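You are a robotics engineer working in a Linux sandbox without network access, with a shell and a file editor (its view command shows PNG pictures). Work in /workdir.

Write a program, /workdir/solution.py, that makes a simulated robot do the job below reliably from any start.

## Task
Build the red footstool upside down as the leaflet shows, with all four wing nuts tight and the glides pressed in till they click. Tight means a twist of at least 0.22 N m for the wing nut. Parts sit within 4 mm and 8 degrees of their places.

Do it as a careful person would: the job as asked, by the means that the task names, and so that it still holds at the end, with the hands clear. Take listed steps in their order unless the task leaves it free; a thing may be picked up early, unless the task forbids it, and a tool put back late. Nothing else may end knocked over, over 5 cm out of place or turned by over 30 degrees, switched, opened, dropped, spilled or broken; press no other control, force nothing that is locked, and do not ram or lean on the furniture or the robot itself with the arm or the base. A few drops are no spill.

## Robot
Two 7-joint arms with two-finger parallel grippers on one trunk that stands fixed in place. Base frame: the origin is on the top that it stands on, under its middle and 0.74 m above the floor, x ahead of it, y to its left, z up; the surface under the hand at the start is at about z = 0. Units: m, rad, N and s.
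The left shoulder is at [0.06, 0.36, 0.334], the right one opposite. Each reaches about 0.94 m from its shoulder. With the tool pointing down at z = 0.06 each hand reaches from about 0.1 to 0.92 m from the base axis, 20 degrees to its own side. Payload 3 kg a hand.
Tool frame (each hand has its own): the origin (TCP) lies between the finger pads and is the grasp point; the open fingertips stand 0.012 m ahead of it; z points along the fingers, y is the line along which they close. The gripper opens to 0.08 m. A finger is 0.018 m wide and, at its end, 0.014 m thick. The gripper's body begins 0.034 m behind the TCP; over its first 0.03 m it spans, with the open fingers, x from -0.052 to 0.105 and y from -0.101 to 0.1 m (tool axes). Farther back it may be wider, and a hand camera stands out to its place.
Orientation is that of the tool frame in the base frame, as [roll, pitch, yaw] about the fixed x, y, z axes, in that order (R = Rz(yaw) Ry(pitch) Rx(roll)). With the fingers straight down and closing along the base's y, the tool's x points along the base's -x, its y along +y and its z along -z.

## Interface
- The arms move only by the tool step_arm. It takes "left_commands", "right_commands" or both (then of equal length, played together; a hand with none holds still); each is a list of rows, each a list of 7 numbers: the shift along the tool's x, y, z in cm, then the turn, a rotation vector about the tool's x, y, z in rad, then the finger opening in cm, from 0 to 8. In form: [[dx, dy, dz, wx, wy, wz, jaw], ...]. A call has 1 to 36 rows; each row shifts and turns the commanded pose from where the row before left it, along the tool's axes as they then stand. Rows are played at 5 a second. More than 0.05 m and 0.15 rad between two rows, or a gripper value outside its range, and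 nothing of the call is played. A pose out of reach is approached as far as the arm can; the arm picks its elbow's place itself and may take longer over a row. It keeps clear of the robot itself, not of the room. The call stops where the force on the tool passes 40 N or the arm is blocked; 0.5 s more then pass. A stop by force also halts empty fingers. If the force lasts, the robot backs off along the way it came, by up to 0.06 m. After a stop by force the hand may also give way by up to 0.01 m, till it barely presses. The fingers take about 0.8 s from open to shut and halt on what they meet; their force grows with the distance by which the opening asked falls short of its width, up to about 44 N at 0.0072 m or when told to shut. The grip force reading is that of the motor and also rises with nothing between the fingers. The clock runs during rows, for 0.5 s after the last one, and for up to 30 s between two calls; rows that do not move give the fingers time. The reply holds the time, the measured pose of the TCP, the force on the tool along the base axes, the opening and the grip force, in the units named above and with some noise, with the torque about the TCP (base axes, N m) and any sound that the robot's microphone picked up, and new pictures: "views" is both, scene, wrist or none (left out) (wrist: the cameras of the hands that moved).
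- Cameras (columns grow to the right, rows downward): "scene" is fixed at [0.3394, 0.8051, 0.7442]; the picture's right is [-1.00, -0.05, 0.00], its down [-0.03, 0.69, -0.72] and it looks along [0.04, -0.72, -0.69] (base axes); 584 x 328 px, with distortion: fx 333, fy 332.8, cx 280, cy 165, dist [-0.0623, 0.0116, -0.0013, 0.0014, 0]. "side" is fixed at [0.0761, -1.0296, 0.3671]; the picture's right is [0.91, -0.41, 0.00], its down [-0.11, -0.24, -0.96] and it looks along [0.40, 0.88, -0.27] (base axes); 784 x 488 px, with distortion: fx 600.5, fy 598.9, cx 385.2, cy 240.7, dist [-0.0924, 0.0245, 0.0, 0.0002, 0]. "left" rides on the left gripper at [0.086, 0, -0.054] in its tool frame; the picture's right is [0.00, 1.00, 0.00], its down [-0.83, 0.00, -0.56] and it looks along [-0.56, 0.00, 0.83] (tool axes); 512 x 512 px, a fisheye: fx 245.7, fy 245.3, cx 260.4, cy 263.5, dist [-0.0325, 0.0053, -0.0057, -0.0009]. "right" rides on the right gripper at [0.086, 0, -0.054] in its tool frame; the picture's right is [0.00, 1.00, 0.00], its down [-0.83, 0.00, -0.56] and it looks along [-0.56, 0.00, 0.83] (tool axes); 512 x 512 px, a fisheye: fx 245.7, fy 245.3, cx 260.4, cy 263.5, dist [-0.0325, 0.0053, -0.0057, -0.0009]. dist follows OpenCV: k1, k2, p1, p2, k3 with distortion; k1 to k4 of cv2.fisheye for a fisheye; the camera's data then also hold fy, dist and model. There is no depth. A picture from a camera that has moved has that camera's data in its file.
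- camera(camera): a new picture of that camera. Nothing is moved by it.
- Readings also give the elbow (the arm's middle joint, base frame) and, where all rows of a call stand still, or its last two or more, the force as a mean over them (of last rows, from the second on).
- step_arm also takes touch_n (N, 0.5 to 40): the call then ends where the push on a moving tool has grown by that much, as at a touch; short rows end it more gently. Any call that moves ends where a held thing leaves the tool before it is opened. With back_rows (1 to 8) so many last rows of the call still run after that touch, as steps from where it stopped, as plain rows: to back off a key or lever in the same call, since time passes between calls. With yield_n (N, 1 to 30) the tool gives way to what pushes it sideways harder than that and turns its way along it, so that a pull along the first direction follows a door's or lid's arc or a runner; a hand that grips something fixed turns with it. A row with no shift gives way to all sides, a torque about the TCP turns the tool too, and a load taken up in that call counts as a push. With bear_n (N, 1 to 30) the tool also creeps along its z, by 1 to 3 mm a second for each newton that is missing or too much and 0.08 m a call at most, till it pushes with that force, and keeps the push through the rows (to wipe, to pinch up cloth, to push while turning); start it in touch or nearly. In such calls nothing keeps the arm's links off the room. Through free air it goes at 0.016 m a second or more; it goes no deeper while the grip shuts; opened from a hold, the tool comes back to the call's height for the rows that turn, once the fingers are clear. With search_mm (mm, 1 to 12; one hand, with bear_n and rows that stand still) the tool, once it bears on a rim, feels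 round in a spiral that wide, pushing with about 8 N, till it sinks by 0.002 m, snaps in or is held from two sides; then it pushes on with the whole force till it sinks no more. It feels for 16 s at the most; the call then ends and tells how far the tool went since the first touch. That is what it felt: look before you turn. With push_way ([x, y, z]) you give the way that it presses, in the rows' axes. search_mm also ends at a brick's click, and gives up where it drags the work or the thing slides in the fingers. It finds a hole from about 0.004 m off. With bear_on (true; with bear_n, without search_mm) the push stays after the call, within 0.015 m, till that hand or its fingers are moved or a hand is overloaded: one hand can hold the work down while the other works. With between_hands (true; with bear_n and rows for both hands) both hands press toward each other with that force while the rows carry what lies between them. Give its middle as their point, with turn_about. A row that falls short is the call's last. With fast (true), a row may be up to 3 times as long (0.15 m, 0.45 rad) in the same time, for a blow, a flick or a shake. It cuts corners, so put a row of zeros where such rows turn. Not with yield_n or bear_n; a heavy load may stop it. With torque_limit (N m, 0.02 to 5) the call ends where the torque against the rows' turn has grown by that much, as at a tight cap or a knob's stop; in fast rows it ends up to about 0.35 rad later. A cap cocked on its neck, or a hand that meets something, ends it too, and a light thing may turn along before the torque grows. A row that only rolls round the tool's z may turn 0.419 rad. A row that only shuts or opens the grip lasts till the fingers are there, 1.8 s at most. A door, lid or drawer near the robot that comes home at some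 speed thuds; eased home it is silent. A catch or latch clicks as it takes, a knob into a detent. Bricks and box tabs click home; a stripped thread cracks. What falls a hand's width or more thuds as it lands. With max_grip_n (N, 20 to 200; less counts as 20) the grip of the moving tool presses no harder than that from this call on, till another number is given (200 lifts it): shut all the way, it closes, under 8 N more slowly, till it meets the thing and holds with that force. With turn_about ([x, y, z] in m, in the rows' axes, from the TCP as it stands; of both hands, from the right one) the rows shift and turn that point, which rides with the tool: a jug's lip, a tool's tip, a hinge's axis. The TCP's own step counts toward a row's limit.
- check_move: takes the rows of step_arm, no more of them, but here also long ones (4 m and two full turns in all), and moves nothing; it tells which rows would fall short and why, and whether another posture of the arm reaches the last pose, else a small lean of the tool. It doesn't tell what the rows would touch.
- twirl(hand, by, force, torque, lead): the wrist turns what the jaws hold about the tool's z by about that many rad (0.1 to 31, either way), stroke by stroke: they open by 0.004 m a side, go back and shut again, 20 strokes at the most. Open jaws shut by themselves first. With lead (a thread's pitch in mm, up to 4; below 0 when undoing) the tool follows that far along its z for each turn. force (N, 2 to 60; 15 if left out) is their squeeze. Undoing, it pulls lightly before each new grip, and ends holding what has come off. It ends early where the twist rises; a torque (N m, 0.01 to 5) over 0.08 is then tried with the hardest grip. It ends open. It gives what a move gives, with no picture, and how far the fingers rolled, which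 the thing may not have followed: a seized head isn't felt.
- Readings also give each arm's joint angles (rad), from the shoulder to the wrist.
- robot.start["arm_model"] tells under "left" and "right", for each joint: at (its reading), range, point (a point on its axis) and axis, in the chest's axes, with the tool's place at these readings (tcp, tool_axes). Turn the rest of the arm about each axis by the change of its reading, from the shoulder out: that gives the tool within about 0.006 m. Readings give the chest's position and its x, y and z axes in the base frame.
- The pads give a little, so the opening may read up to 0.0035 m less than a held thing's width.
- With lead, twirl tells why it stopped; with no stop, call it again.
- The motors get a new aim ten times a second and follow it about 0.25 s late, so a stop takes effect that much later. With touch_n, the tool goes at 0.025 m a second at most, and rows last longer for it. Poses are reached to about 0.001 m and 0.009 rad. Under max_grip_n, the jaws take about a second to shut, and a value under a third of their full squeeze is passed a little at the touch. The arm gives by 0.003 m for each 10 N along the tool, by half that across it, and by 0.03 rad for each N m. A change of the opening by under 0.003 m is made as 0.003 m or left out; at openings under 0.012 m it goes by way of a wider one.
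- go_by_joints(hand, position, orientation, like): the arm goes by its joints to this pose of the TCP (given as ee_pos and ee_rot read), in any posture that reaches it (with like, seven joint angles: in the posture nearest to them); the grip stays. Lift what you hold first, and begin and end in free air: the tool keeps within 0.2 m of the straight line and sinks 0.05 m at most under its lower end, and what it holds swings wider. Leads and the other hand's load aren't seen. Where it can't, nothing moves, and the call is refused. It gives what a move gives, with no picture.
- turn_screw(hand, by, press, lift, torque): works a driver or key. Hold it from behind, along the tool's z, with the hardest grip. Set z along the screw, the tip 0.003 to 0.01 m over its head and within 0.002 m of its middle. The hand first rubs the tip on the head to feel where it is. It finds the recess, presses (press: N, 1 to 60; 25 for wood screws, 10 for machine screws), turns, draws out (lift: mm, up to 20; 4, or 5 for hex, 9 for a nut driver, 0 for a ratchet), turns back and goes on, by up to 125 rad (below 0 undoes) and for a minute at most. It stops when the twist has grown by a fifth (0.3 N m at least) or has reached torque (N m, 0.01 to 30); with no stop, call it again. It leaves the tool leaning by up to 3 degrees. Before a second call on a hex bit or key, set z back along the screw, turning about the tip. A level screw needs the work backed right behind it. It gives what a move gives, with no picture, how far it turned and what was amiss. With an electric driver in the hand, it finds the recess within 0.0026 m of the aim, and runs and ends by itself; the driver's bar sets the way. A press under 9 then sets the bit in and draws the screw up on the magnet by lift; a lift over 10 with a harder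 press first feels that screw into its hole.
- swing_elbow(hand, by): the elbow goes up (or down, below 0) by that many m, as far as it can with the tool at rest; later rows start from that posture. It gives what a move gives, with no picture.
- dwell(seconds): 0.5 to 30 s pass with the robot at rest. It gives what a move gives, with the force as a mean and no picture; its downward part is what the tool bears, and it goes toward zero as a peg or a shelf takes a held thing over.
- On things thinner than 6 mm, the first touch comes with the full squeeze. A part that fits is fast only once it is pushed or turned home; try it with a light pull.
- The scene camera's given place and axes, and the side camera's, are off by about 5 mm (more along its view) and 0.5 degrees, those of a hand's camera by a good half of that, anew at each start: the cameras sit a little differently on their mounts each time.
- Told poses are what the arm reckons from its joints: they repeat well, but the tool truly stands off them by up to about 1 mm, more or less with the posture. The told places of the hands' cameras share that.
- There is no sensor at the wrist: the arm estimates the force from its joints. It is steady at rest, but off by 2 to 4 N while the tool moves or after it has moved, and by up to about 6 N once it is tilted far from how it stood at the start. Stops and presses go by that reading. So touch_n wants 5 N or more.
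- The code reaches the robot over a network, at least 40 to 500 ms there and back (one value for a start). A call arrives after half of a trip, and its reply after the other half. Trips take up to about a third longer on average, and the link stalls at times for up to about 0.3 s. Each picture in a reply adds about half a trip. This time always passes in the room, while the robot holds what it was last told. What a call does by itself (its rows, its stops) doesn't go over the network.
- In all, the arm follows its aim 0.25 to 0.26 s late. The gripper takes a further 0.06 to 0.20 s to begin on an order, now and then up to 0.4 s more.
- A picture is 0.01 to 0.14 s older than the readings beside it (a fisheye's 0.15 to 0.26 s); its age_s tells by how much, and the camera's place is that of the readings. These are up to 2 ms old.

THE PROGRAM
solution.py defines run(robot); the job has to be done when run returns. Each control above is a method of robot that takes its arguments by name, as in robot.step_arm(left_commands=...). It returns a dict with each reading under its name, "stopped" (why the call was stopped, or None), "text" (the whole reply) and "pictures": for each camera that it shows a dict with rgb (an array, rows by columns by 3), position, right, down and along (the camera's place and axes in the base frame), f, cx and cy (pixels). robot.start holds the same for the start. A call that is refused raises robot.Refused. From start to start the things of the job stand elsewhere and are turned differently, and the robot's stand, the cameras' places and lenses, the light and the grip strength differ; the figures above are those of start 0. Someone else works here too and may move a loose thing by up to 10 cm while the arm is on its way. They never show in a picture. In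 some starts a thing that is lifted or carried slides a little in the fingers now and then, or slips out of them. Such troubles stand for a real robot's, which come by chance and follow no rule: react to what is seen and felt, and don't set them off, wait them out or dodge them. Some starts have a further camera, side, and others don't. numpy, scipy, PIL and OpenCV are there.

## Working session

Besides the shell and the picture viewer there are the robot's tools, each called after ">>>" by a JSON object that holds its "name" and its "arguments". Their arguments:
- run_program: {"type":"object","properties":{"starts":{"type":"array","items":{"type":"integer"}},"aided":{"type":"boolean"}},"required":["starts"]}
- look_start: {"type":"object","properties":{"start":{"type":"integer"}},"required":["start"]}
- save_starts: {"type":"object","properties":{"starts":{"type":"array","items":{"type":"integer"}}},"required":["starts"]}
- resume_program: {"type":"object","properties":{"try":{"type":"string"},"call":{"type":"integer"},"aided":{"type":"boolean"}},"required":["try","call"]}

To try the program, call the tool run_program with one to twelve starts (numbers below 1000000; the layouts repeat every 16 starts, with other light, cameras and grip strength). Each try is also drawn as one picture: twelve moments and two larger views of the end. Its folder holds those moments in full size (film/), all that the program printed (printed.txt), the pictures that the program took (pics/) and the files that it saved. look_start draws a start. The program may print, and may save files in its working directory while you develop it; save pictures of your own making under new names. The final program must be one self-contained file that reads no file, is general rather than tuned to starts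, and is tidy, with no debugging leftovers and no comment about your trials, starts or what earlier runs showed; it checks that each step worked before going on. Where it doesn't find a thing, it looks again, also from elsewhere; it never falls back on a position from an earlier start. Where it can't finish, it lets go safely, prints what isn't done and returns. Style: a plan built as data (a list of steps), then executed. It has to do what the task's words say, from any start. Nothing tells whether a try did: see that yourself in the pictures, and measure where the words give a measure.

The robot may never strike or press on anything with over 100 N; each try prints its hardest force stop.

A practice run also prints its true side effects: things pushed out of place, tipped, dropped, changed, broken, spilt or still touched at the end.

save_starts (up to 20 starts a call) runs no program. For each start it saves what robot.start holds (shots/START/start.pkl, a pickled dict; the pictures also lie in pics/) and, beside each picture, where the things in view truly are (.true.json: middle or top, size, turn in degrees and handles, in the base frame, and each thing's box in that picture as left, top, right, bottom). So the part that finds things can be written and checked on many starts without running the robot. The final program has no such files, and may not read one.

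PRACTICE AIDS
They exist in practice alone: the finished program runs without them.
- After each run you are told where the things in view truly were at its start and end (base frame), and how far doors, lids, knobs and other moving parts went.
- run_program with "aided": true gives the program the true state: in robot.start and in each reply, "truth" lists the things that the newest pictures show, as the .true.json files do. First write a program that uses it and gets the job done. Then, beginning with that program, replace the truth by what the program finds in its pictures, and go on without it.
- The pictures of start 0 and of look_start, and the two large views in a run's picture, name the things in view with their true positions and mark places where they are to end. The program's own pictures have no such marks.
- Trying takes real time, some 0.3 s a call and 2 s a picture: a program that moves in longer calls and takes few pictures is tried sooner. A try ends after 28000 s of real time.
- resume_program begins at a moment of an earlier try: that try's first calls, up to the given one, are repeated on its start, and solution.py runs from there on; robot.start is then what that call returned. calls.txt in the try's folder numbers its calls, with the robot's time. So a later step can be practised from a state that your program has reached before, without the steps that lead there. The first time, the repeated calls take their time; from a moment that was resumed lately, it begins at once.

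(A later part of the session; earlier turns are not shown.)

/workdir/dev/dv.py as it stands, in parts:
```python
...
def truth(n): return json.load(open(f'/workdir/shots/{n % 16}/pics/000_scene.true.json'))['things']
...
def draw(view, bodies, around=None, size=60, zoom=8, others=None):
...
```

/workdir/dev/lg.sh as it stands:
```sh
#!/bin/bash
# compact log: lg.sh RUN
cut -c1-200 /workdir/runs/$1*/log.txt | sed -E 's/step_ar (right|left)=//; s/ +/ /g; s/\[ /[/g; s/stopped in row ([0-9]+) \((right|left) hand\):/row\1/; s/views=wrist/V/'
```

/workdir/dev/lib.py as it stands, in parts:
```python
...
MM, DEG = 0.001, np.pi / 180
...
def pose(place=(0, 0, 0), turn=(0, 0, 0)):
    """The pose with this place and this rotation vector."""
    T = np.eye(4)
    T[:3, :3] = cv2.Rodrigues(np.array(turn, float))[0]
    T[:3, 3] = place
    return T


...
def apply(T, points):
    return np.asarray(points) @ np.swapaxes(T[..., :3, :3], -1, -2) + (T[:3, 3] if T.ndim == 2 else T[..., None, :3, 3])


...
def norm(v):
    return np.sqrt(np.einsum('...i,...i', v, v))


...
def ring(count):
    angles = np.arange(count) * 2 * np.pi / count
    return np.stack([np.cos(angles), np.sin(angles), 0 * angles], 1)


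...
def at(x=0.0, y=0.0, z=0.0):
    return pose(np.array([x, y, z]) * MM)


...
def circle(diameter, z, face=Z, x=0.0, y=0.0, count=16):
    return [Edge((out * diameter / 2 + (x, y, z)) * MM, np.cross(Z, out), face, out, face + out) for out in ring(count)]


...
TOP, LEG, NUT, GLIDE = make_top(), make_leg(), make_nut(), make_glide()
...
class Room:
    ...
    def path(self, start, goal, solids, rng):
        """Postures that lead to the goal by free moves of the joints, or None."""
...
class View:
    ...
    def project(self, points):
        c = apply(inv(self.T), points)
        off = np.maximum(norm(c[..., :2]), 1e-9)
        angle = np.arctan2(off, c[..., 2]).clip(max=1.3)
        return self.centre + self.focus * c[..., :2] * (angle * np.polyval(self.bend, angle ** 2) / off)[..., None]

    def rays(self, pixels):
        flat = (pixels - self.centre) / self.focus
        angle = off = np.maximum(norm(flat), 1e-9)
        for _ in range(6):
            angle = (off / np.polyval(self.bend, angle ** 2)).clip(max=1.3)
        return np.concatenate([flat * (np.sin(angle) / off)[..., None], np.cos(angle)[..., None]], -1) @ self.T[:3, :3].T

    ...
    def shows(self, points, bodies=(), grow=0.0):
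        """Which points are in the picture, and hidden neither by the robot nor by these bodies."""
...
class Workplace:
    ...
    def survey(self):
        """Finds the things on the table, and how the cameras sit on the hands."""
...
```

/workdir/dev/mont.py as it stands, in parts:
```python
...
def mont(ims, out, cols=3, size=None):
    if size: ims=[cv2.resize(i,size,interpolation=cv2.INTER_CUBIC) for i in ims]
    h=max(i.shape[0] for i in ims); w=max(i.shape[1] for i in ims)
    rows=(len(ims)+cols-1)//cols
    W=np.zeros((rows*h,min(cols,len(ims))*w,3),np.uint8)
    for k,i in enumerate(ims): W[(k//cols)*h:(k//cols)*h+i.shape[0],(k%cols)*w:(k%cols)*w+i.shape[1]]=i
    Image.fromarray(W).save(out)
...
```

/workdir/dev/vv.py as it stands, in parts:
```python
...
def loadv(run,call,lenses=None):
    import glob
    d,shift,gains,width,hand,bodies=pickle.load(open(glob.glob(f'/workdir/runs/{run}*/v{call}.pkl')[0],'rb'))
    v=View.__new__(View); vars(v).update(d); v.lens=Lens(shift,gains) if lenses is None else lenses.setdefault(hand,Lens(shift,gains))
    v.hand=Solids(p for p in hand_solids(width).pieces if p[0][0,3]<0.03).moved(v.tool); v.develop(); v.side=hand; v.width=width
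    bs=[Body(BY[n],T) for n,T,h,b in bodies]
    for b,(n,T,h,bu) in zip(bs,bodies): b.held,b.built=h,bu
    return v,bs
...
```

View /workdir/pics/g1.png

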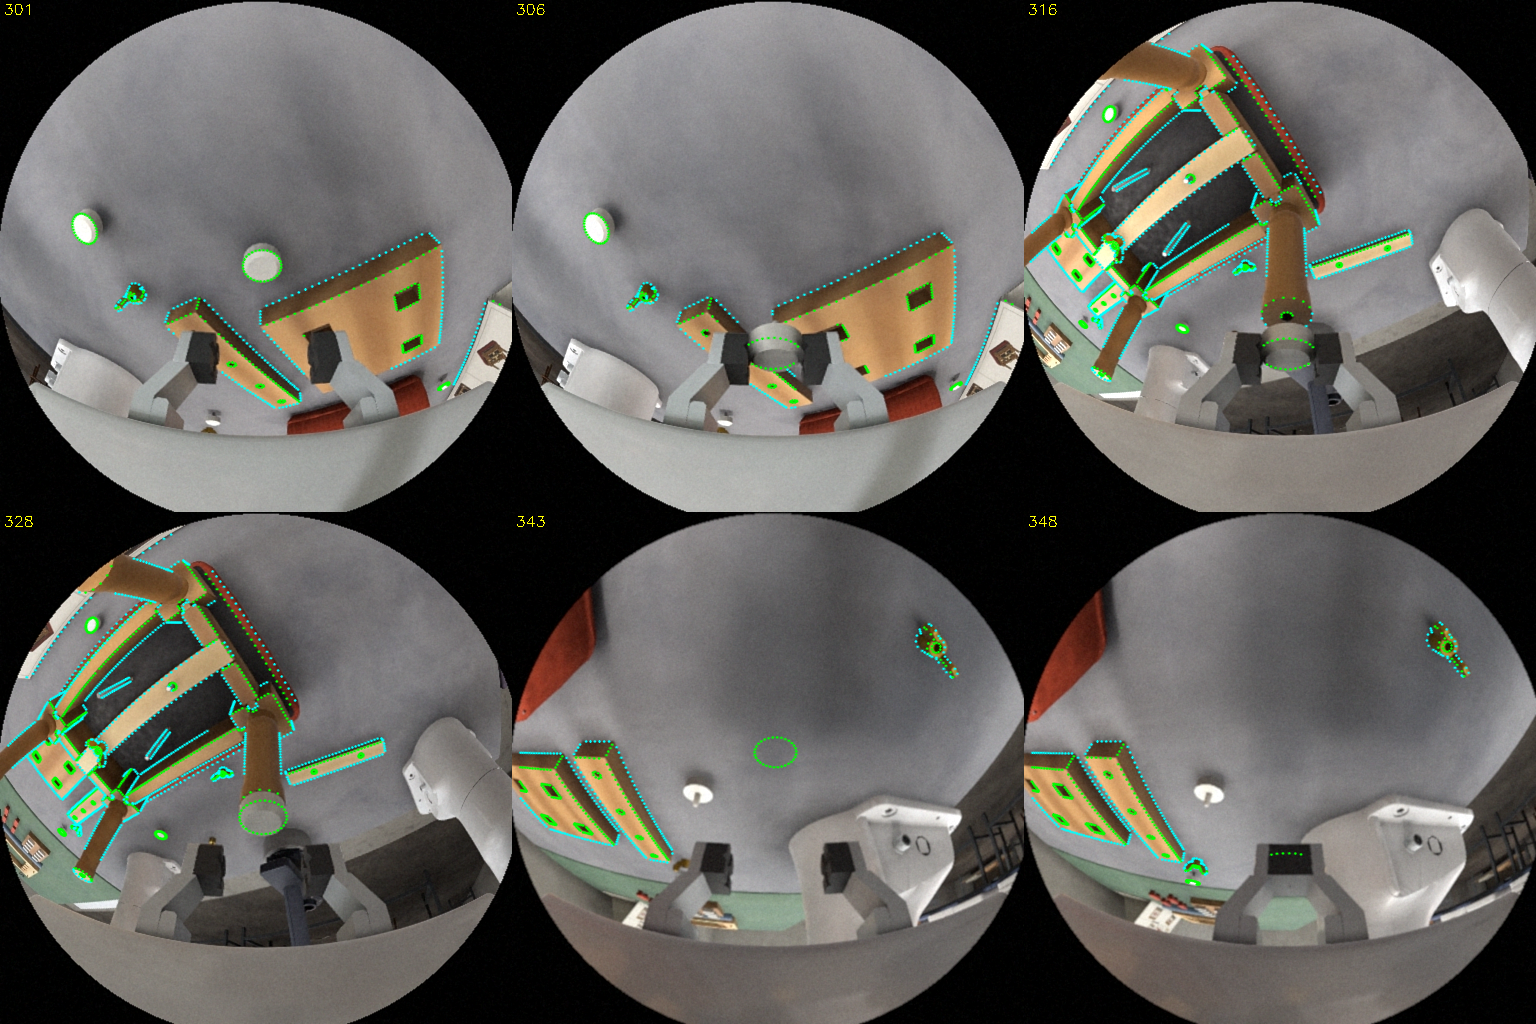

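View /workdir/pics/tmp.png

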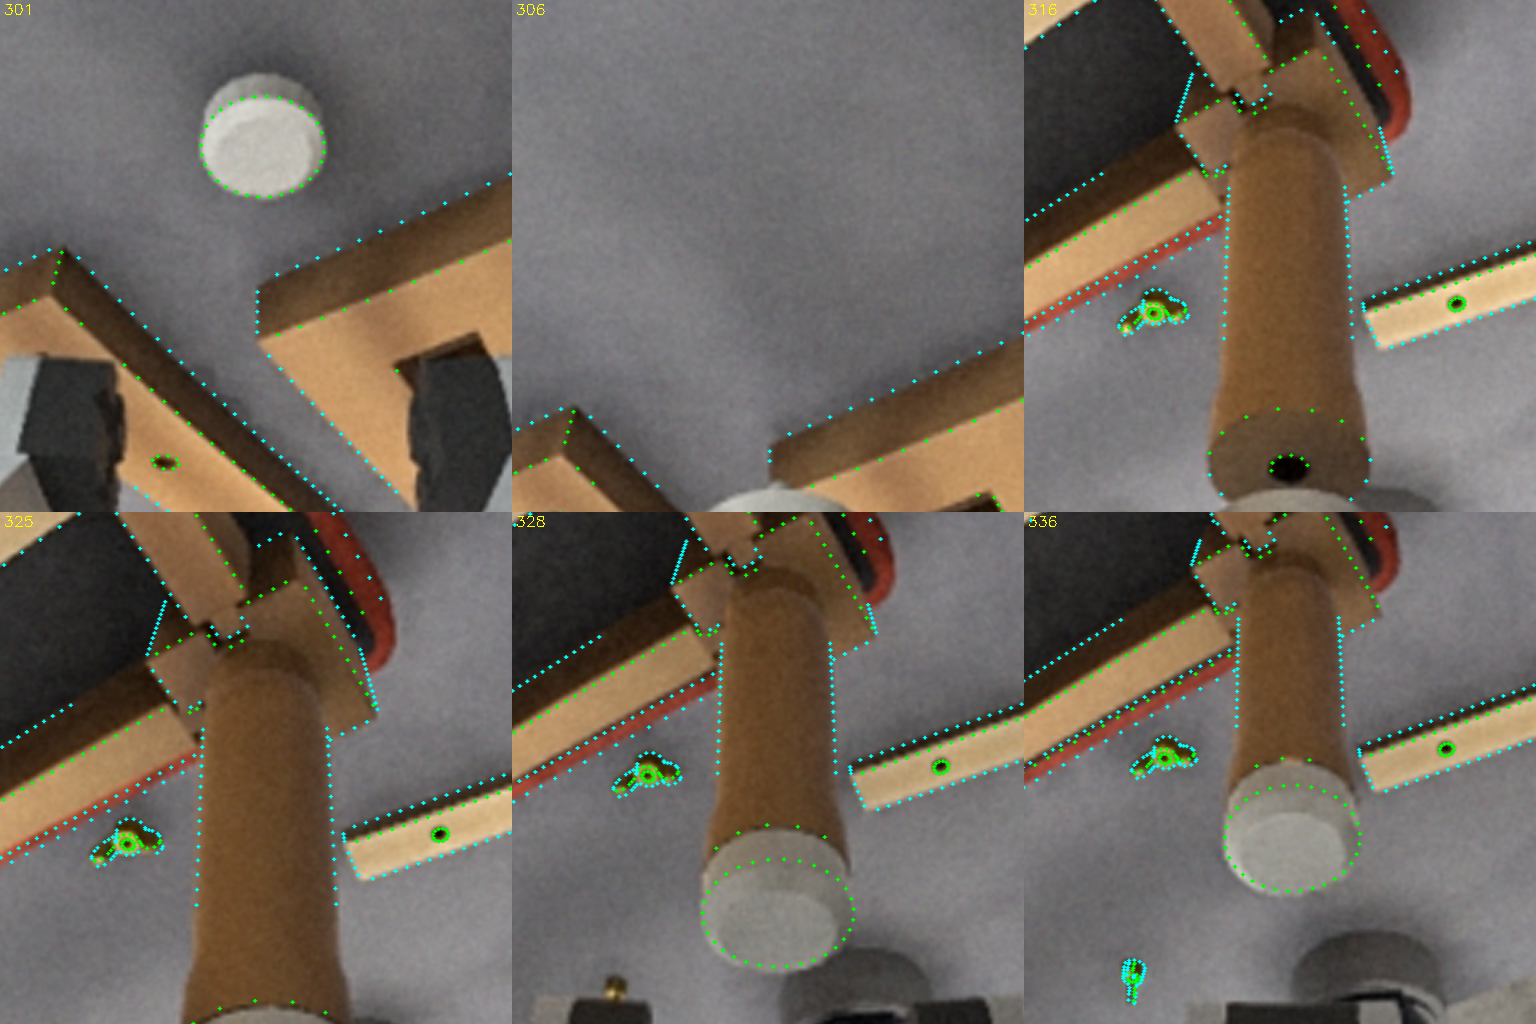

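```bash
cd /workdir && cat dev/t4.py dev/t5.py dev/t_plan.py dev/t_detect.py dev/all_detect.sh; dev/lg.sh 023 | cut -c1-170 | head -70
```

```text
def orbit(centre, yaw, pitch, angles, r0=0.0095):
    level, out = hand_down(centre, yaw), []
    for a in angles:
        d = np.array([np.cos(a), np.sin(a), 0]) @ level[:3, :3]
        off = np.sign(d) * (0.009, 0.014, 0) + r0 * d
        out.append(level @ pose(off, np.cross(Z, off) / 0.16) @ turned(Y, pitch) @ pose(-0.012 * Z))
    return out

def run(robot):
    try:
        shop, (in_top, k) = restore(robot, '/workdir/runs/015_start14/on.pkl')
        arm = shop.arms[k]; nut = arm.held
        base = arm.aim; c = nut.T[:3, 3].copy()
        arm.held = None; arm.fingers(0.024); arm.glide(raised(arm.aim, 0.035))
        def see():
            view, before = shop.look(arm), nut.T
            best = max((fit(Body(NUT, nut.T @ turned(Z, a * DEG)), [view], [b for b in shop.things if b is not nut], leeway((0.3, 0.3, 2), (0.5, 0.5, 8))) for a in range(0, 180, 20)), key=lambda b: b.score)
            nut.T, nut.score = best.T, best.score; NOTE('nut', nut, before)
        see()
        yaw0 = np.arctan2(-arm.aim[1, 0], -arm.aim[0, 0]); room = shop.room(arm)
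        tip = np.array([c[0], c[1], 0.127]); arm.fingers(0)
        rooms = {a: min(room.around_tool(T, arm.solids, nut) for T in orbit(tip, yaw0 + a * DEG, 0, yaw0 + a * DEG + np.pi / 12 + np.arange(12) * np.pi / 6)) for a in range(-30, 31, 3)}
        SAY({a: round(r / MM) for a, r in rooms.items()})
        yaw = yaw0 + max(rooms, key=rooms.get) * DEG
        over = hand_down(tip + Z * 0.045, yaw)
        for n in range(7):
            k0 = round((yaw_of(nut.T) + np.pi / 2 - yaw - np.pi / 12) / (np.pi / 6))
            poses = orbit(tip, yaw, 0, yaw + np.pi / 12 + (k0 - np.arange(28)) * np.pi / 6)
            arm.glide(raised(poses[0], 0.03)); arm.move(poses[0], 0.02, touch_n=8)
            r = arm.play(poses[1:], touch_n=10)
            shop.look(arm, 3)
            arm.glide(raised(arm.aim, 0.03)); arm.glide(over); see()
            if r["stopped"] and nut.T[2, 3] < 0.117: break
        view = shop.look(arm); shop.fit_top([view]); nut.T[:2, 3] = (shop.top.T @ in_top)[:2, 3]; see()
        save(shop, 'cranked', (in_top, k, yaw))
        c = nut.T[:3, 3].copy(); start = yaw + wrap(yaw_of(nut.T) - yaw, np.pi)
        SAY('yaws', yaw / DEG, start / DEG)
        start = np.clip(start, yaw - 10 * DEG, yaw + 12 * DEG)
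        arm.fingers(0.04); arm.glide(hand_down(c + Z * 0.05, start)); arm.move(hand_down(c + Z * 0.016, start), 0.02, touch_n=8)
        arm.play([arm.aim] * 3); arm.fingers(0); arm.play([arm.aim] * 3); shop.look(arm, 3)
        for n in range(1, 14):
            T = hand_down(c + Z * 0.016, start - n * 2 * DEG)
            if shop.room(arm).around_tool(T, arm.solids, nut, table=0.1) < 0.002: SAY('no room'); break
            r = arm.play([T] * 4)
            SAY('   yaw', (np.arctan2(-arm.T[1, 0], -arm.T[0, 0]) - start) / DEG, 'of', -2 * n)
        shop.look(arm, 3); arm.fingers(0.04); arm.play([arm.aim] * 3); arm.glide(raised(arm.aim, 0.035)); see()
        save(shop, 'twisted', (in_top, k, yaw))
    except Exception:
        SAY(traceback.format_exc())

def run(robot):
    try:
        shop, (in_top, k, yaw) = restore(robot, '/workdir/runs/020_start14/twisted.pkl'); shop.__class__ = Fitter
        arm = shop.arms[k]; nut = min(shop.loose(NUT), key=lambda b: -b.T[2, 3]); seat = NUT_SEATS[0]; shop.built[seat] = nut
        SAY(shop.top.T @ seat.T, nut.T)
        arm.glide(raised(arm.aim, 0.09))
        for n in range(4):
            t = time.process_time()
            arm, chore = shop.prepare(shop.strokes(nut), nut, 0.125); top = shop.top.T
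            yaw = lambda T: np.arctan2(-T[1, 0], -T[0, 0])
            SAY('stroke', arm.hand, [round(yaw(T) / DEG) for T in chore.poses], 'pitch', np.arcsin(chore.poses[0][2, 0]) / DEG, 'nut', yaw_of(nut.T) / DEG, 'cpu', time.process_time() - t)
            arm.glide(raised(chore.poses[0], 0.035), 0.06); shop.see_nut(arm, seat)
            poses = [shop.top.T @ inv(top) @ T for T in chore.poses]
            arm.move(poses[0], 0.02, touch_n=8); arm.play([arm.aim] * 3)
            arm.fingers(0); arm.play([arm.aim] * 3)
            for A, B in zip(poses, poses[1:]):
                for s in (1 / 3, 2 / 3, 1):
                    T = between(A, B, s); r = arm.play([T] * 4); SAY('   lag', wrap(yaw(arm.T) - yaw(T)) / DEG, 'at', yaw(T) / DEG)
            shop.look(arm); arm.fingers(0.038); arm.play([arm.aim] * 3); arm.glide(raised(arm.aim, 0.035)); shop.see_nut(arm, seat)
            arm.glide(raised(arm.aim, 0.09))
        save(shop, 'twisted', (in_top, k, None))
    except Exception:
        SAY(traceback.format_exc())
import sys; sys.path.insert(0,'/workdir/dev')
from dv import *
BYNAME={s.name:s for s in STOCK}
class FakeRobot:
    def __init__(s,n): s.start=pickle.load(open(f'/workdir/shots/{n%16}/start.pkl','rb'))
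def shop_of(n):
    shop=Workplace(FakeRobot(n))
    shop.bodies=[Body(BYNAME[k],T,s) for k,T,s in pickle.load(open(f'/workdir/data/found{n}.pkl','rb'))]
    shop.fixed[1:]=[Body(NEXT_TABLE, pose((0, y + 0.22 * np.sign(y), 0))) for y in (-0.72,0.72)]
    return shop
def describe(w):
    g=w.grasp.T; T0=w.body.T@g; T1=w.goal.T@g
    return f"{w.arm.hand[0]} c{w.cost:.1f} x{g[0,3]*1000:.0f} z{g[2,3]*1000:.0f} p{np.degrees(np.arcsin(g[2,0])):.0f}"
if __name__=='__main__':
  for n in map(int,sys.argv[1:]):
    shop=shop_of(n); print('layout',n)
    for seats in (LEG_SEATS,LONG_RAIL_SEATS,NOTCHED_RAIL_SEATS,LONG_CLEAT_SEATS,SHORT_CLEAT_SEATS,NUT_SEATS,GLIDE_SEATS):
        shape=seats[0].shape; out=[]; t=time.time()
        for _ in seats:
            loose=shop.loose(shape); free=[s for s in seats if s not in shop.built]
            if not loose: out.append('NOPART'); break
            pl=Planner({a:shop.room(a,True) for a in shop.arms},shop.active,set())
            w=pl.direct(loose,[g for s in free for g in s.goals(shop.top)])
            if not w:
                b=loose[0]
                take={a.hand[0]:sum(bool(pl.taking(a,b,g)) for g in GRASPS[shape]) for a in shop.arms}
                leave={a.hand[0]:sum(bool(pl.leaving(a,b,g,free[0].goals(shop.top)[0])) for g in GRASPS[shape]) for a in shop.arms}
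                out.append(f'NONE {b.T[:3,3].round(2)} take{take} leave{leave}')
                b.T=free[0].goals(shop.top)[0].T; shop.built[free[0]]=b
            else:
                out.append(describe(w)); w.body.T=w.goal.T; shop.built[w.goal.seat]=w.body; shop.active=w.arm
        print(f'  {shape.name} {time.time()-t:.0f}s:',' | '.join(out),flush=True)
import sys; sys.path.insert(0,'/workdir/dev')
from dv import *
REG=((-0.07,-0.72,0),(0.8,0.72,0.2))
def detect(n, debug=False):
    lib.DEBUG=debug
    views,lenses=survey(n); bodies=[]; rng=np.random.default_rng(0); ts=[time.time()]
    y0,y1=table_ends(views); REG=((-0.07,y0,0),(0.8,y1,0.2)); print(round(y0,2),round(y1,2),end=' ')
    discover([TOP],views,bodies,[Body(STAND,np.eye(4))],((0,-0.6,0.05),(0.8,0.6,0.085)),rng,0.2); ts.append(time.time())
    calibrate(bodies,views,bodies,(6,5,4,3,2.5,2,1.5)); ts.append(time.time())
    discover([LEAFLET],views,bodies,[Body(STAND,np.eye(4))],((0.4,y0,0),(0.86,y1,0.22)),rng,0.3); ts.append(time.time())
    discover([s for s in STOCK if s.colour=='wood'],views,bodies,[Body(STAND,np.eye(4))],REG,rng,0.5); ts.append(time.time())
    calibrate([b for b in bodies if abs(b.T[2,3])<0.0005 and b.T[2,2]>0.9999 and b.shape is not LEAFLET],views,bodies,(2.5,2,1.5)); ts.append(time.time())
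    discover([NUT,GLIDE],views,bodies,[Body(STAND,np.eye(4))],REG,rng,0.55); ts.append(time.time())
    return views,bodies,np.diff(ts).round(1)
def report(n,bodies):
    out=[]; used=set()
    for t in truth(n):
        c=[b for b in bodies if b.shape is SH[t['name']] and norm(b.middle-t['centre'])<0.008]
        if not c: out.append(f"MISSING {t['name']} {t['centre']} {t['tilt']}"); continue
        b=c[0]; used.add(b); per={LEG:360,GLIDE:1e-6}.get(b.shape,180)*DEG
        e=wrap(yaw_of(b.T)-t['yaw']*DEG,per)/DEG; tilt=np.arccos(b.T[2,2].clip(-1,1))/DEG
        if (abs(e)>4 and t['tilt']==0) or abs(tilt-t['tilt'])>3: out.append(f"YAW {t['name']} {t['centre']} {e:.0f} tilt {tilt:.0f}/{t['tilt']}")
    for s,k in STOCK.items():
        have=[b for b in bodies if b.shape is s]
        if len(have)<k: out.append(f'lack {s.name} {k-len(have)}')
        out+=[f'FALSE {s.name} {b.middle} {b.score:.2f}' for b in have if b not in used and s not in (NUT,GLIDE,LEAFLET,PLATE,BAR)]
    return out
if __name__=='__main__':
  for n in map(int,sys.argv[1:]):
    views,bodies,ts=detect(n,len(sys.argv)==2)
    print(n,ts,'min',min((round(b.score,2),b.shape.name) for b in bodies),report(n,bodies), [(b.T[:2,3].round(2),round(yaw_of(b.T)/DEG)) for b in bodies if b.shape is LEAFLET])
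    pickle.dump([(b.shape.name,b.T,b.score) for b in bodies],open(f'/workdir/data/found{n}.pkl','wb'))
  mont([draw(views[k],bodies,zoom=2) for k in (1,6)],'/workdir/pics/tmp.png',2)
cd /workdir; ./build.sh; export OMP_NUM_THREADS=1 OPENBLAS_NUM_THREADS=1; (python3 dev/t_detect.py 0 1 2 3 5 6 7 8 > /tmp/o1 2>&1 &  python3 dev/t_detect.py 9 10 11 12 13 14 15 17 4 > /tmp/o2 2>&1; wait); cat /tmp/o1 /tmp/o2 | sed 's/array//g'
[[-0.01 -1. -0. 0.37]
 [1. -0.01 0. 0.06]
 [-0. -0. 1. 0.12]
 [0. 0. 0. 1. ]] [[-0.98 -0.21 0. 0.37]
 [0.21 -0.98 0. 0.06]
 [0. 0. 1. 0.12]
 [0. 0. 0. 1. ]]
#295 t523.9 r 5 p [371. 61.9 257.8] F [-0.5 -0.2 -2.2] M [0.01 0.14 -0.1 ] w39.8 g0.0 
#296 t526.0 r 1 p [371. 62. 257.4] F [-0.5 -0.2 -2.1] M [0.01 0.14 -0.1 ] w39.8 g0.0 
#297 t531.1 r go_by_j p [372.2 61.6 259.6] F [-1.1 0.8 -1.4] M [-0.16 0.13 -0.02] w39.8 g0.1 
stroke right [168, 156] pitch -7.016709298534874e-15 nut 168.1134665388093 cpu 1.2863114390000001
#298 t533.4 r 8 p [372.9 61.8 169.4] F [-1.2 0.9 1.1] M [-0.18 -0.02 -0.07] w39.8 g0.0 
#299 t534.2 r 1 p [371.5 62.9 169.4] F [-1.1 0.7 0. ] M [-0.07 -0.03 -0.09] w39.8 g0.1 
#300 t535.2 r 2 V p [371.6 62.9 169.3] F [-1.3 0.7 0.1] M [-0.07 -0.05 -0.09] w39.8 g0.1 
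 top top score 0.84 at [371.87 3.05 -0.02] yaw 90.6 tilt 0.2 moved [-0.52 0.57 -0.08] [0.03 -0.01 -0.04]
 nut wing nut score 0.64 at [371.22 61.13 116.3 ] yaw 167.7 tilt 0.2 moved [-0.02 0.51 -0.37] [0.01 0.3 -0.35]
#301 t538.0 r 9 touch=8 p [370.8 61.4 134.8] F [-1.3 1.3 -0.5] M [-0.14 0.02 -0.05] w39.8 g0.2 
#302 t539.2 r 3 p [370.8 61.4 134.9] F [-1.3 1.2 -0.3] M [-0.14 0.02 -0.05] w39.8 g0.2 
#303 t540.5 r 1 p [370.8 61.7 134.9] F [-0.7 2.8 -0.4] M [-0.14 0.1 -0.03] w13.3 g36.0 
#304 t541.7 r 3 p [370.8 61.7 134.9] F [-0.8 3. -0.4] M [-0.15 0.09 0. ] w13.3 g36.0 
#305 t543.1 r 4 p [370.7 61.8 134.9] F [-0.6 0.6 0.3] M [-0.21 0.17 0.07] w13.3 g35.3 
 lag 0.345212699063505 at 164.0703352733781
#306 t544.5 r 4 p [370.7 61.9 134.9] F [-2.1 3.4 0.1] M [-0.14 -0.14 0.04] w13.3 g36.2 
 lag 0.4491004413922909 at 160.07033452415973
#307 t545.9 r 4 p [370.9 61.8 134.9] F [-3.2 5.3 1.2] M [-0.07 -0.14 -0.03] w13.3 g36.5 
 lag 0.20921350466706365 at 156.07033377691687
#308 t546.9 r 2 V p [370.9 61.8 134.9] F [-3.3 4.8 1.2] M [-0.14 -0.12 -0.03] w13.3 g36.1 
#309 t548.2 r 1 p [371. 61.6 134.8] F [-3.4 1.3 1.2] M [-0.18 -0.14 -0.12] w38.4 g0.0 
#310 t549.4 r 3 p [371. 61.6 134.9] F [-3.3 1.2 1.2] M [-0.18 -0.13 -0.11] w38.4 g0.1 
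#311 t550.4 r 2 p [370.8 61.4 170. ] F [-1.5 1.7 -1.8] M [-0.18 0.02 -0.11] w38.4 g0.0 
#312 t551.4 r 2 V p [370.8 61.4 169.7] F [-1.4 1.7 -1.6] M [-0.16 0.04 -0.11] w38.4 g0.0 
 top top score 0.75 at [371.51 3.2 -0.1 ] yaw 90.6 tilt 0.2 moved [0.13 0.33 -0.07] [0.02 -0.01 -0. ]
 nut wing nut score 0.64 at [370.71 61.03 116.18] yaw 162.4 tilt 0.1 moved [0.14 0.27 -0.07] [-0.04 -0.01 -5.33]
#313 t553.2 r 5 p [370.3 61.1 259.6] F [-2.8 1.4 -1.1] M [-0.29 0.03 -0.07] w38.4 g0.0 
#314 t555.6 r 1 p [370.5 61.2 259.4] F [-2.8 1.5 -1. ] M [-0.29 0.03 -0.07] w38.4 g0.0 
#315 t561.1 r go_by_j p [371.4 60.5 261.4] F [-2.4 1.6 0.2] M [-0.24 0.04 -0.22] w38.4 g0.0 
stroke right [-72, -84, -96, -108] pitch 23.999999999999986 nut 162.39026177627264 cpu 1.6355328219999996
#316 t563.4 r 8 p [371. 60.7 171.1] F [-1.2 0.9 -0.1] M [-0.12 0.13 -0.1 ] w38.4 g0.0 
#317 t564.5 r 2 V p [370.8 60.8 171.2] F [-1.3 1.1 0. ] M [-0.14 0.12 -0.11] w38.4 g0.0 
 top top score 0.88 at [372.52 3.13 -0.25] yaw 90.6 tilt 0.2 moved [-0.09 -0.98 -0.16] [-0.02 -0.01 0.04]
 nut wing nut score 0.53 at [372.02 61.37 117.12] yaw 160.8 tilt 0.1 moved [-0.25 -0.52 1.09] [-0. 0.02 -1.65]
#318 t567.2 r 9 touch=8 p [372.1 61.4 136. ] F [-2. 0.4 -0.1] M [-0.04 0.03 -0.3 ] w38.4 g0.0 
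#319 t568.4 r 3 p [372.1 61.4 135.9] F [-2. 0.3 -0.1] M [-0.03 0.03 -0.31] w38.4 g0.1 
#320 t569.4 r 1 p [369.7 63.2 136.6] F [-5.3 3.3 -0.2] M [0.25 0.06 0.19] w17.5 g36.0 
#321 t570.6 r 3 p [369.8 63.1 136.6] F [-5.2 3. -0.3] M [0.28 0.09 0.19] w17.3 g36.5 
#322 t572.0 r 4 p [370. 63.2 136.6] F [-5. 7.4 3. ] M [-0.07 0.01 0.23] w17.0 g36.1 
 lag 1.4402594358920098 at -75.55765889571589
#323 t573.4 r 4 p [370.2 63.3 136.6] F [-3.6 7.9 -0.4] M [-0.01 -0.03 0.32] w17.0 g35.7 
 lag 1.2004147019074374 at -79.55770184569938
#324 t574.8 r 4 p [370.4 63.4 136.6] F [-5.2 7. 2.7] M [-0.07 0.1 0.23] w17.0 g35.4 
 lag 1.3616911563784198 at -83.55779552754689
#325 t576.2 r 4 p [370.5 63.4 136.7] F [-4.3 5.8 -0.8] M [0.16 -0.15 0.32] w17.3 g36.1 
 lag 1.3511305543825967 at -87.55793949146684
#326 t577.6 r 4 p [370.6 63.4 136.7] F [-2.5 7. -0.9] M [-0.02 -0.05 0.28] w17.3 g35.9 
 lag 1.455211098417436 at -91.55813304239128
#327 t579.0 r 4 p [370.8 63.5 136.7] F [-4.6 6. 0.2] M [-0.03 0.02 0.25] w17.5 g36.7 
 lag 1.4447487333497624 at -95.55837524323935
#328 t580.5 r 4 p [370.9 63.6 136.7] F [-2.6 7.4 -0.3] M [-0.02 -0.03 0.29] w17.7 g36.1 
 lag 1.5489254025889414 at -99.55866491936813
#329 t581.9 r 4 p [370.9 63.9 136.8] F [-0.4 9.4 -0.8] M [-0.11 0.05 0.38] w18.2 g36.4 
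 lag 1.4239650224702798 at -103.55900066419143
#330 t583.2 r 4 p [372.1 61.7 137.2] F [-1.1 10.2 -0.3] M [-0.31 -0.1 0.44] w18.6 g35.9 
 lag 0.03854192999027493 at -107.55938084594116
#331 t584.2 r 2 V p [372.2 61.7 137.2] F [0.2 12.1 -1.2] M [-0.36 -0.16 0.24] w18.4 g36.2 
#332 t586.0 r 1 p [372.2 62.1 137.5] F [-2.2 0.7 0.9] M [-0.18 0.1 -0.28] w38.2 g0.1 
#333 t587.1 r 3 p [372.2 62.1 137.4] F [-2.4 0.6 0.8] M [-0.18 0.07 -0.28] w38.2 g0.1 
#334 t588.1 r 2 p [372.6 58.1 170.6] F [-0.7 1.2 -1. ] M [-0.15 0.21 -0.3 ] w38.2 g0.0 
#335 t589.0 r 1 p [372.2 61.2 171.5] F [-1.2 1. -2. ] M [-0.15 0.12 -0.09] w38.2 g0.0 
#336 t590.0 r 2 V p [372.1 61.1 171.5] F [-1.2 0.9 -2. ] M [-0.13 0.14 -0.08] w38.2 g0.1 
 top top score 0.33 at [373.52 0.27 -0.32] yaw 90.5 tilt 0.2 moved [-2.85 -0.99 -0.08] [0.01 0.01 -0.16]
```

```bash
cd /workdir && python3 - <<'E'
import sys; sys.path.insert(0,'dev')
from vv import *
print([ (t['name'],t['centre'],t.get('size')) for t in truth(14) if 'glide' in t['name'] or 'nut' in t['name']][:6])
ims=[]
for call in (301,306,312,316,328,343):
    v,bs=loadv('025',call)
    g=min((b for b in bs if b.shape is GLIDE),key=lambda b:norm(b.middle-v.tool[:3,3]))
    T=g.T
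    if call==328:
        leg=min((b for b in bs if b.shape is LEG),key=lambda b:norm(b.T[:2,3]-v.tool[:2,3])); T=leg.T@at(z=178-10.5)
    if call==343:
        r=v.rays(np.array([[185.5,281.]]))[0]; e=v.T[:3,3]; p=e+r*(0.018-e[2])/r[2]; T=pose((p[0],p[1],0)); print(p)
    c=v.project(apply(T,Z*0.016)); size=40; zoom=6.4
    im=draw(v,[],apply(T,Z*0.016),size,zoom); x0,y0=int(c[0]-size),int(c[1]-size)
    for d,z,col in ((24,10.5,(255,0,0)),(24,13,(0,255,0)),(23.6,19.6,(0,255,255)),(19,22,(255,255,0)),(5.4,0,(255,0,255))):
        for p in (v.project(apply(T,(ring(20)*d/2+Z*z)*MM))-(x0,y0))*zoom+(zoom-1)/2: cv2.circle(im,(int(p[0]),int(p[1])),1,col,-1)
    ims.append(im)
mont(ims,'pics/tmp.png',3)
E
```

```text
[('wing nut', [0.186, 0.263, 0.01], [0.035, 0.014, 0.021]), ('wing nut', [0.217, 0.011, 0.01], [0.035, 0.014, 0.021]), ('wing nut', [0.087, 0.128, 0.01], [0.035, 0.014, 0.021]), ('wing nut', [0.271, 0.453, 0.01], [0.035, 0.014, 0.021]), ('floor glide', [0.292, 0.52, 0.011], [0.024, 0.024, 0.022])]
[0.214 0.253 0.018]
```

View /workdir/pics/tmp.png

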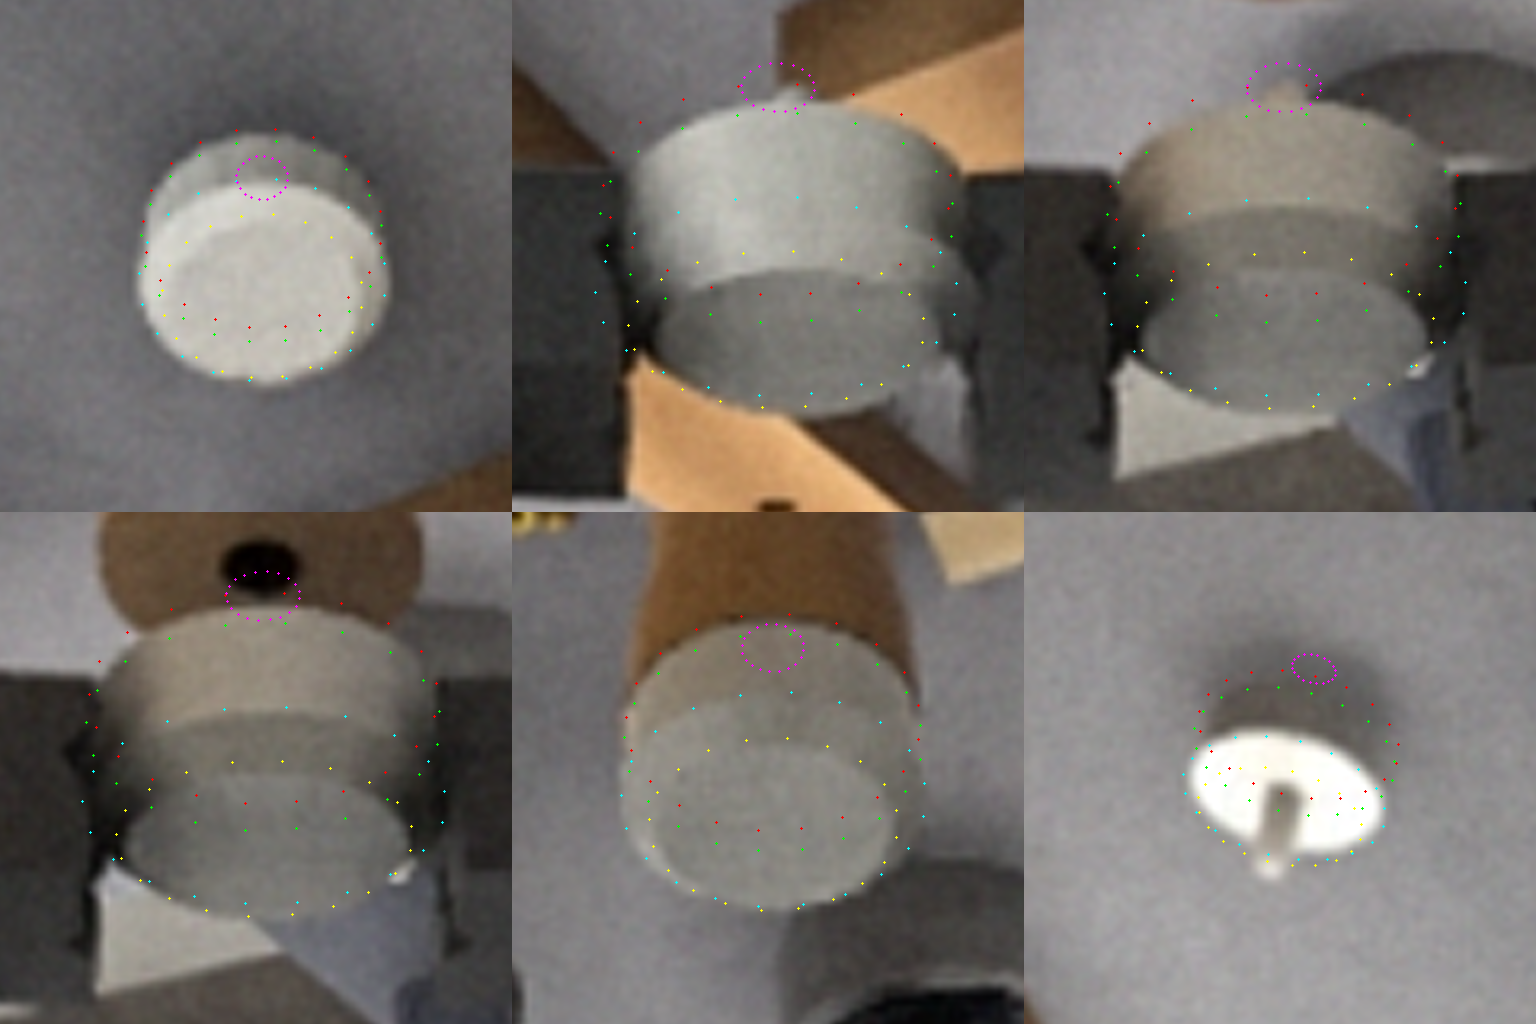

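```bash
cd /workdir && ls runs; for r in 012 013 014 015 020 025; do echo $r $(ls runs/${r}_*/v*.pkl 2>/dev/null | wc -l); done; python3 - <<'E'
import sys; sys.path.insert(0,'dev')
from vv import *
import glob,re
ims=[]; P=np.array([0.185,0.23,0.01])
views,_=survey(14)
def add(v,label):
    if v.shows(np.array([P,[0.162,0.206,0.01],[0.21,0.25,0.01]])).all() and norm(v.T[:3,3]-P)<0.5:
        d=norm(v.T[:3,3]-P); size=int(0.075*245/d); im=cv2.resize(draw(v,[],P,size,4),(250,250))
        c=v.project(P)
        for q in ([0.162,0.206,0.018],):
            p=(v.project(np.array(q))-c+size)/(2*size)*250; cv2.circle(im,(int(p[0]),int(p[1])),22,(0,255,0),1)
        cv2.putText(im,label,(3,14),0,0.5,(255,255,0)); ims.append(im)
for k,v in enumerate(views): add(v,f'survey {k}')
for r in ('012','015','020','025'):
    n=len(ims)
    for f in sorted(glob.glob(f'runs/{r}_start14/v*.pkl'),key=lambda f:int(re.findall(r'v(\d+)\.',f)[0])):
        c=re.findall(r'v(\d+)\.',f)[0]; add(loadv(r,c)[0],f'{r} {c}')
    if len(ims)-n>6: ims[n:]=[ims[n+int(k)] for k in np.linspace(0,len(ims)-n-1,6)]
mont(ims[:30],'pics/tmp.png',6)
E
```

```text
002_start0
003_start0
004_start0
004_start14
004_start15
004_start4
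006_start1
007_start0
007_start10
007_start11
007_start12
007_start2
007_start3
007_start4
007_start5
007_start6
007_start7
007_start8
007_start9
008_start13
008_start14
008_start15
008_start17
009_start14
010_start14
011_start14
012_start14
013_start14
014_start14
014_start2
014_start4
015_start14
016_start14
017_start14
018_start14
019_start14
020_start14
021_start14
022_start14
023_start14
024_start14
025_start14
012 26
013 6
014 128
015 6
020 16
025 16
```

View /workdir/pics/tmp.png

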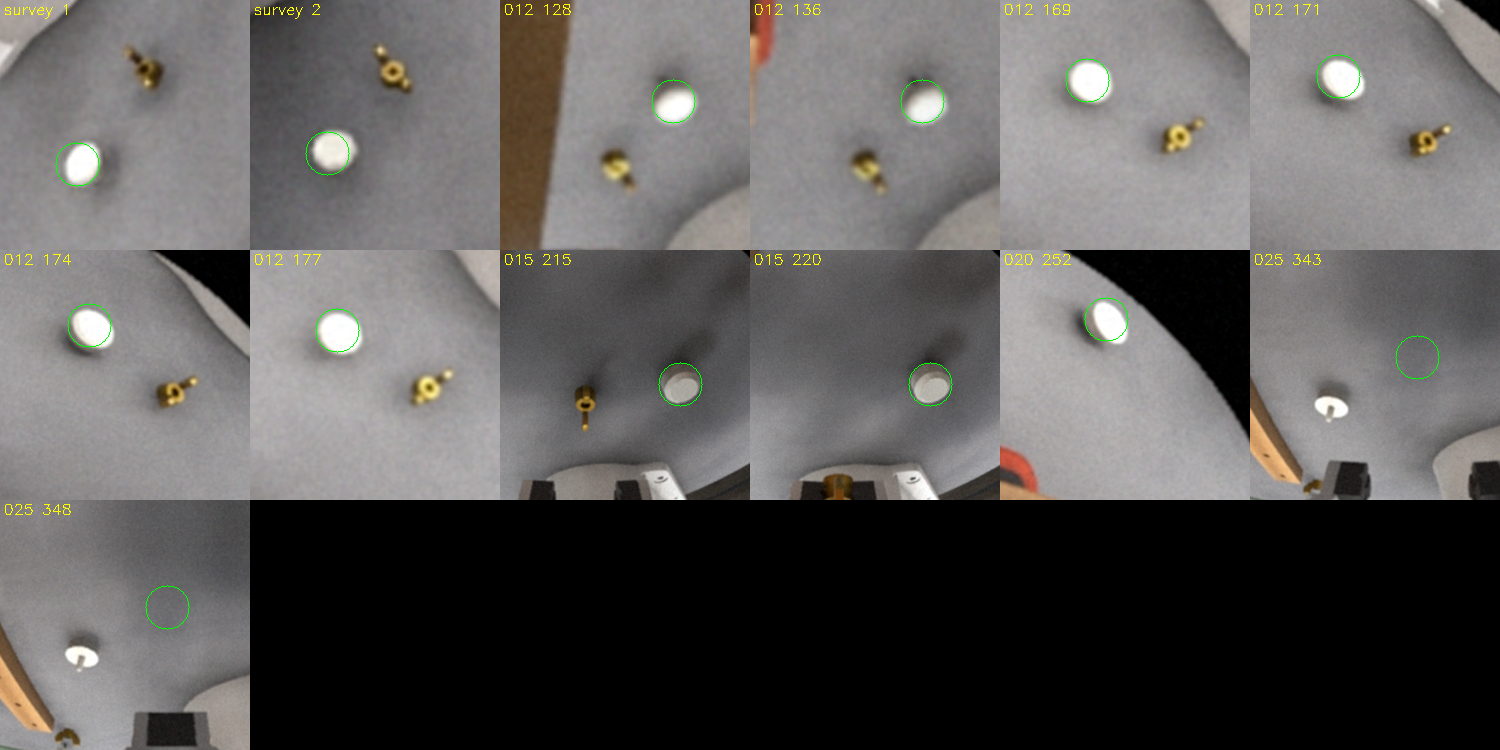

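```bash
cd /workdir && python3 - <<'E'
import sys; sys.path.insert(0,'dev')
from vv import *
import glob,re
ims=[]; P=np.array([0.19,0.23,0.01])
for r in ('020','021','022','023','024','025'):
    for f in sorted(glob.glob(f'runs/{r}_start14/v*.pkl'),key=lambda f:int(re.findall(r'v(\d+)\.',f)[0])):
        c=re.findall(r'v(\d+)\.',f)[0]; v=loadv(r,c)[0]
        pts=np.array([[0.162,0.206,0.018],[0.222,0.258,0.01]]); s=v.shows(pts)
        if s.any() and not (r=='025' and int(c)>330):
            d=norm(v.T[:3,3]-P); size=int(0.09*245/d); im=cv2.resize(draw(v,[],P,size,4),(190,190)); cc=v.project(P)
            for q,col in zip(pts,((0,255,0),(255,0,0))):
                p=(v.project(q)-cc+size)/(2*size)*190; cv2.circle(im,(int(p[0]),int(p[1])),18,col,1)
            cv2.putText(im,f'{r} {c}',(3,14),0,0.5,(255,255,0)); ims.append(im)
print(len(ims)); mont(ims[:40],'pics/tmp.png',8)
E
cat runs/025_start14/printed.txt | head; sed -n 290,302p runs/025_start14/calls.txt | cut -c1-150
```

```text
27
290 517.7 s step_arm
291 519.0 s step_arm
292 520.2 s step_arm
293 521.2 s step_arm
294 522.2 s step_arm
295 524.0 s step_arm
296 526.5 s step_arm
297 529.5 s go_by_joints
298 532.8 s go_by_joints
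299 536.4 s go_by_joints
300 538.7 s go_by_joints
301 539.7 s step_arm
302 540.8 s step_arm
```

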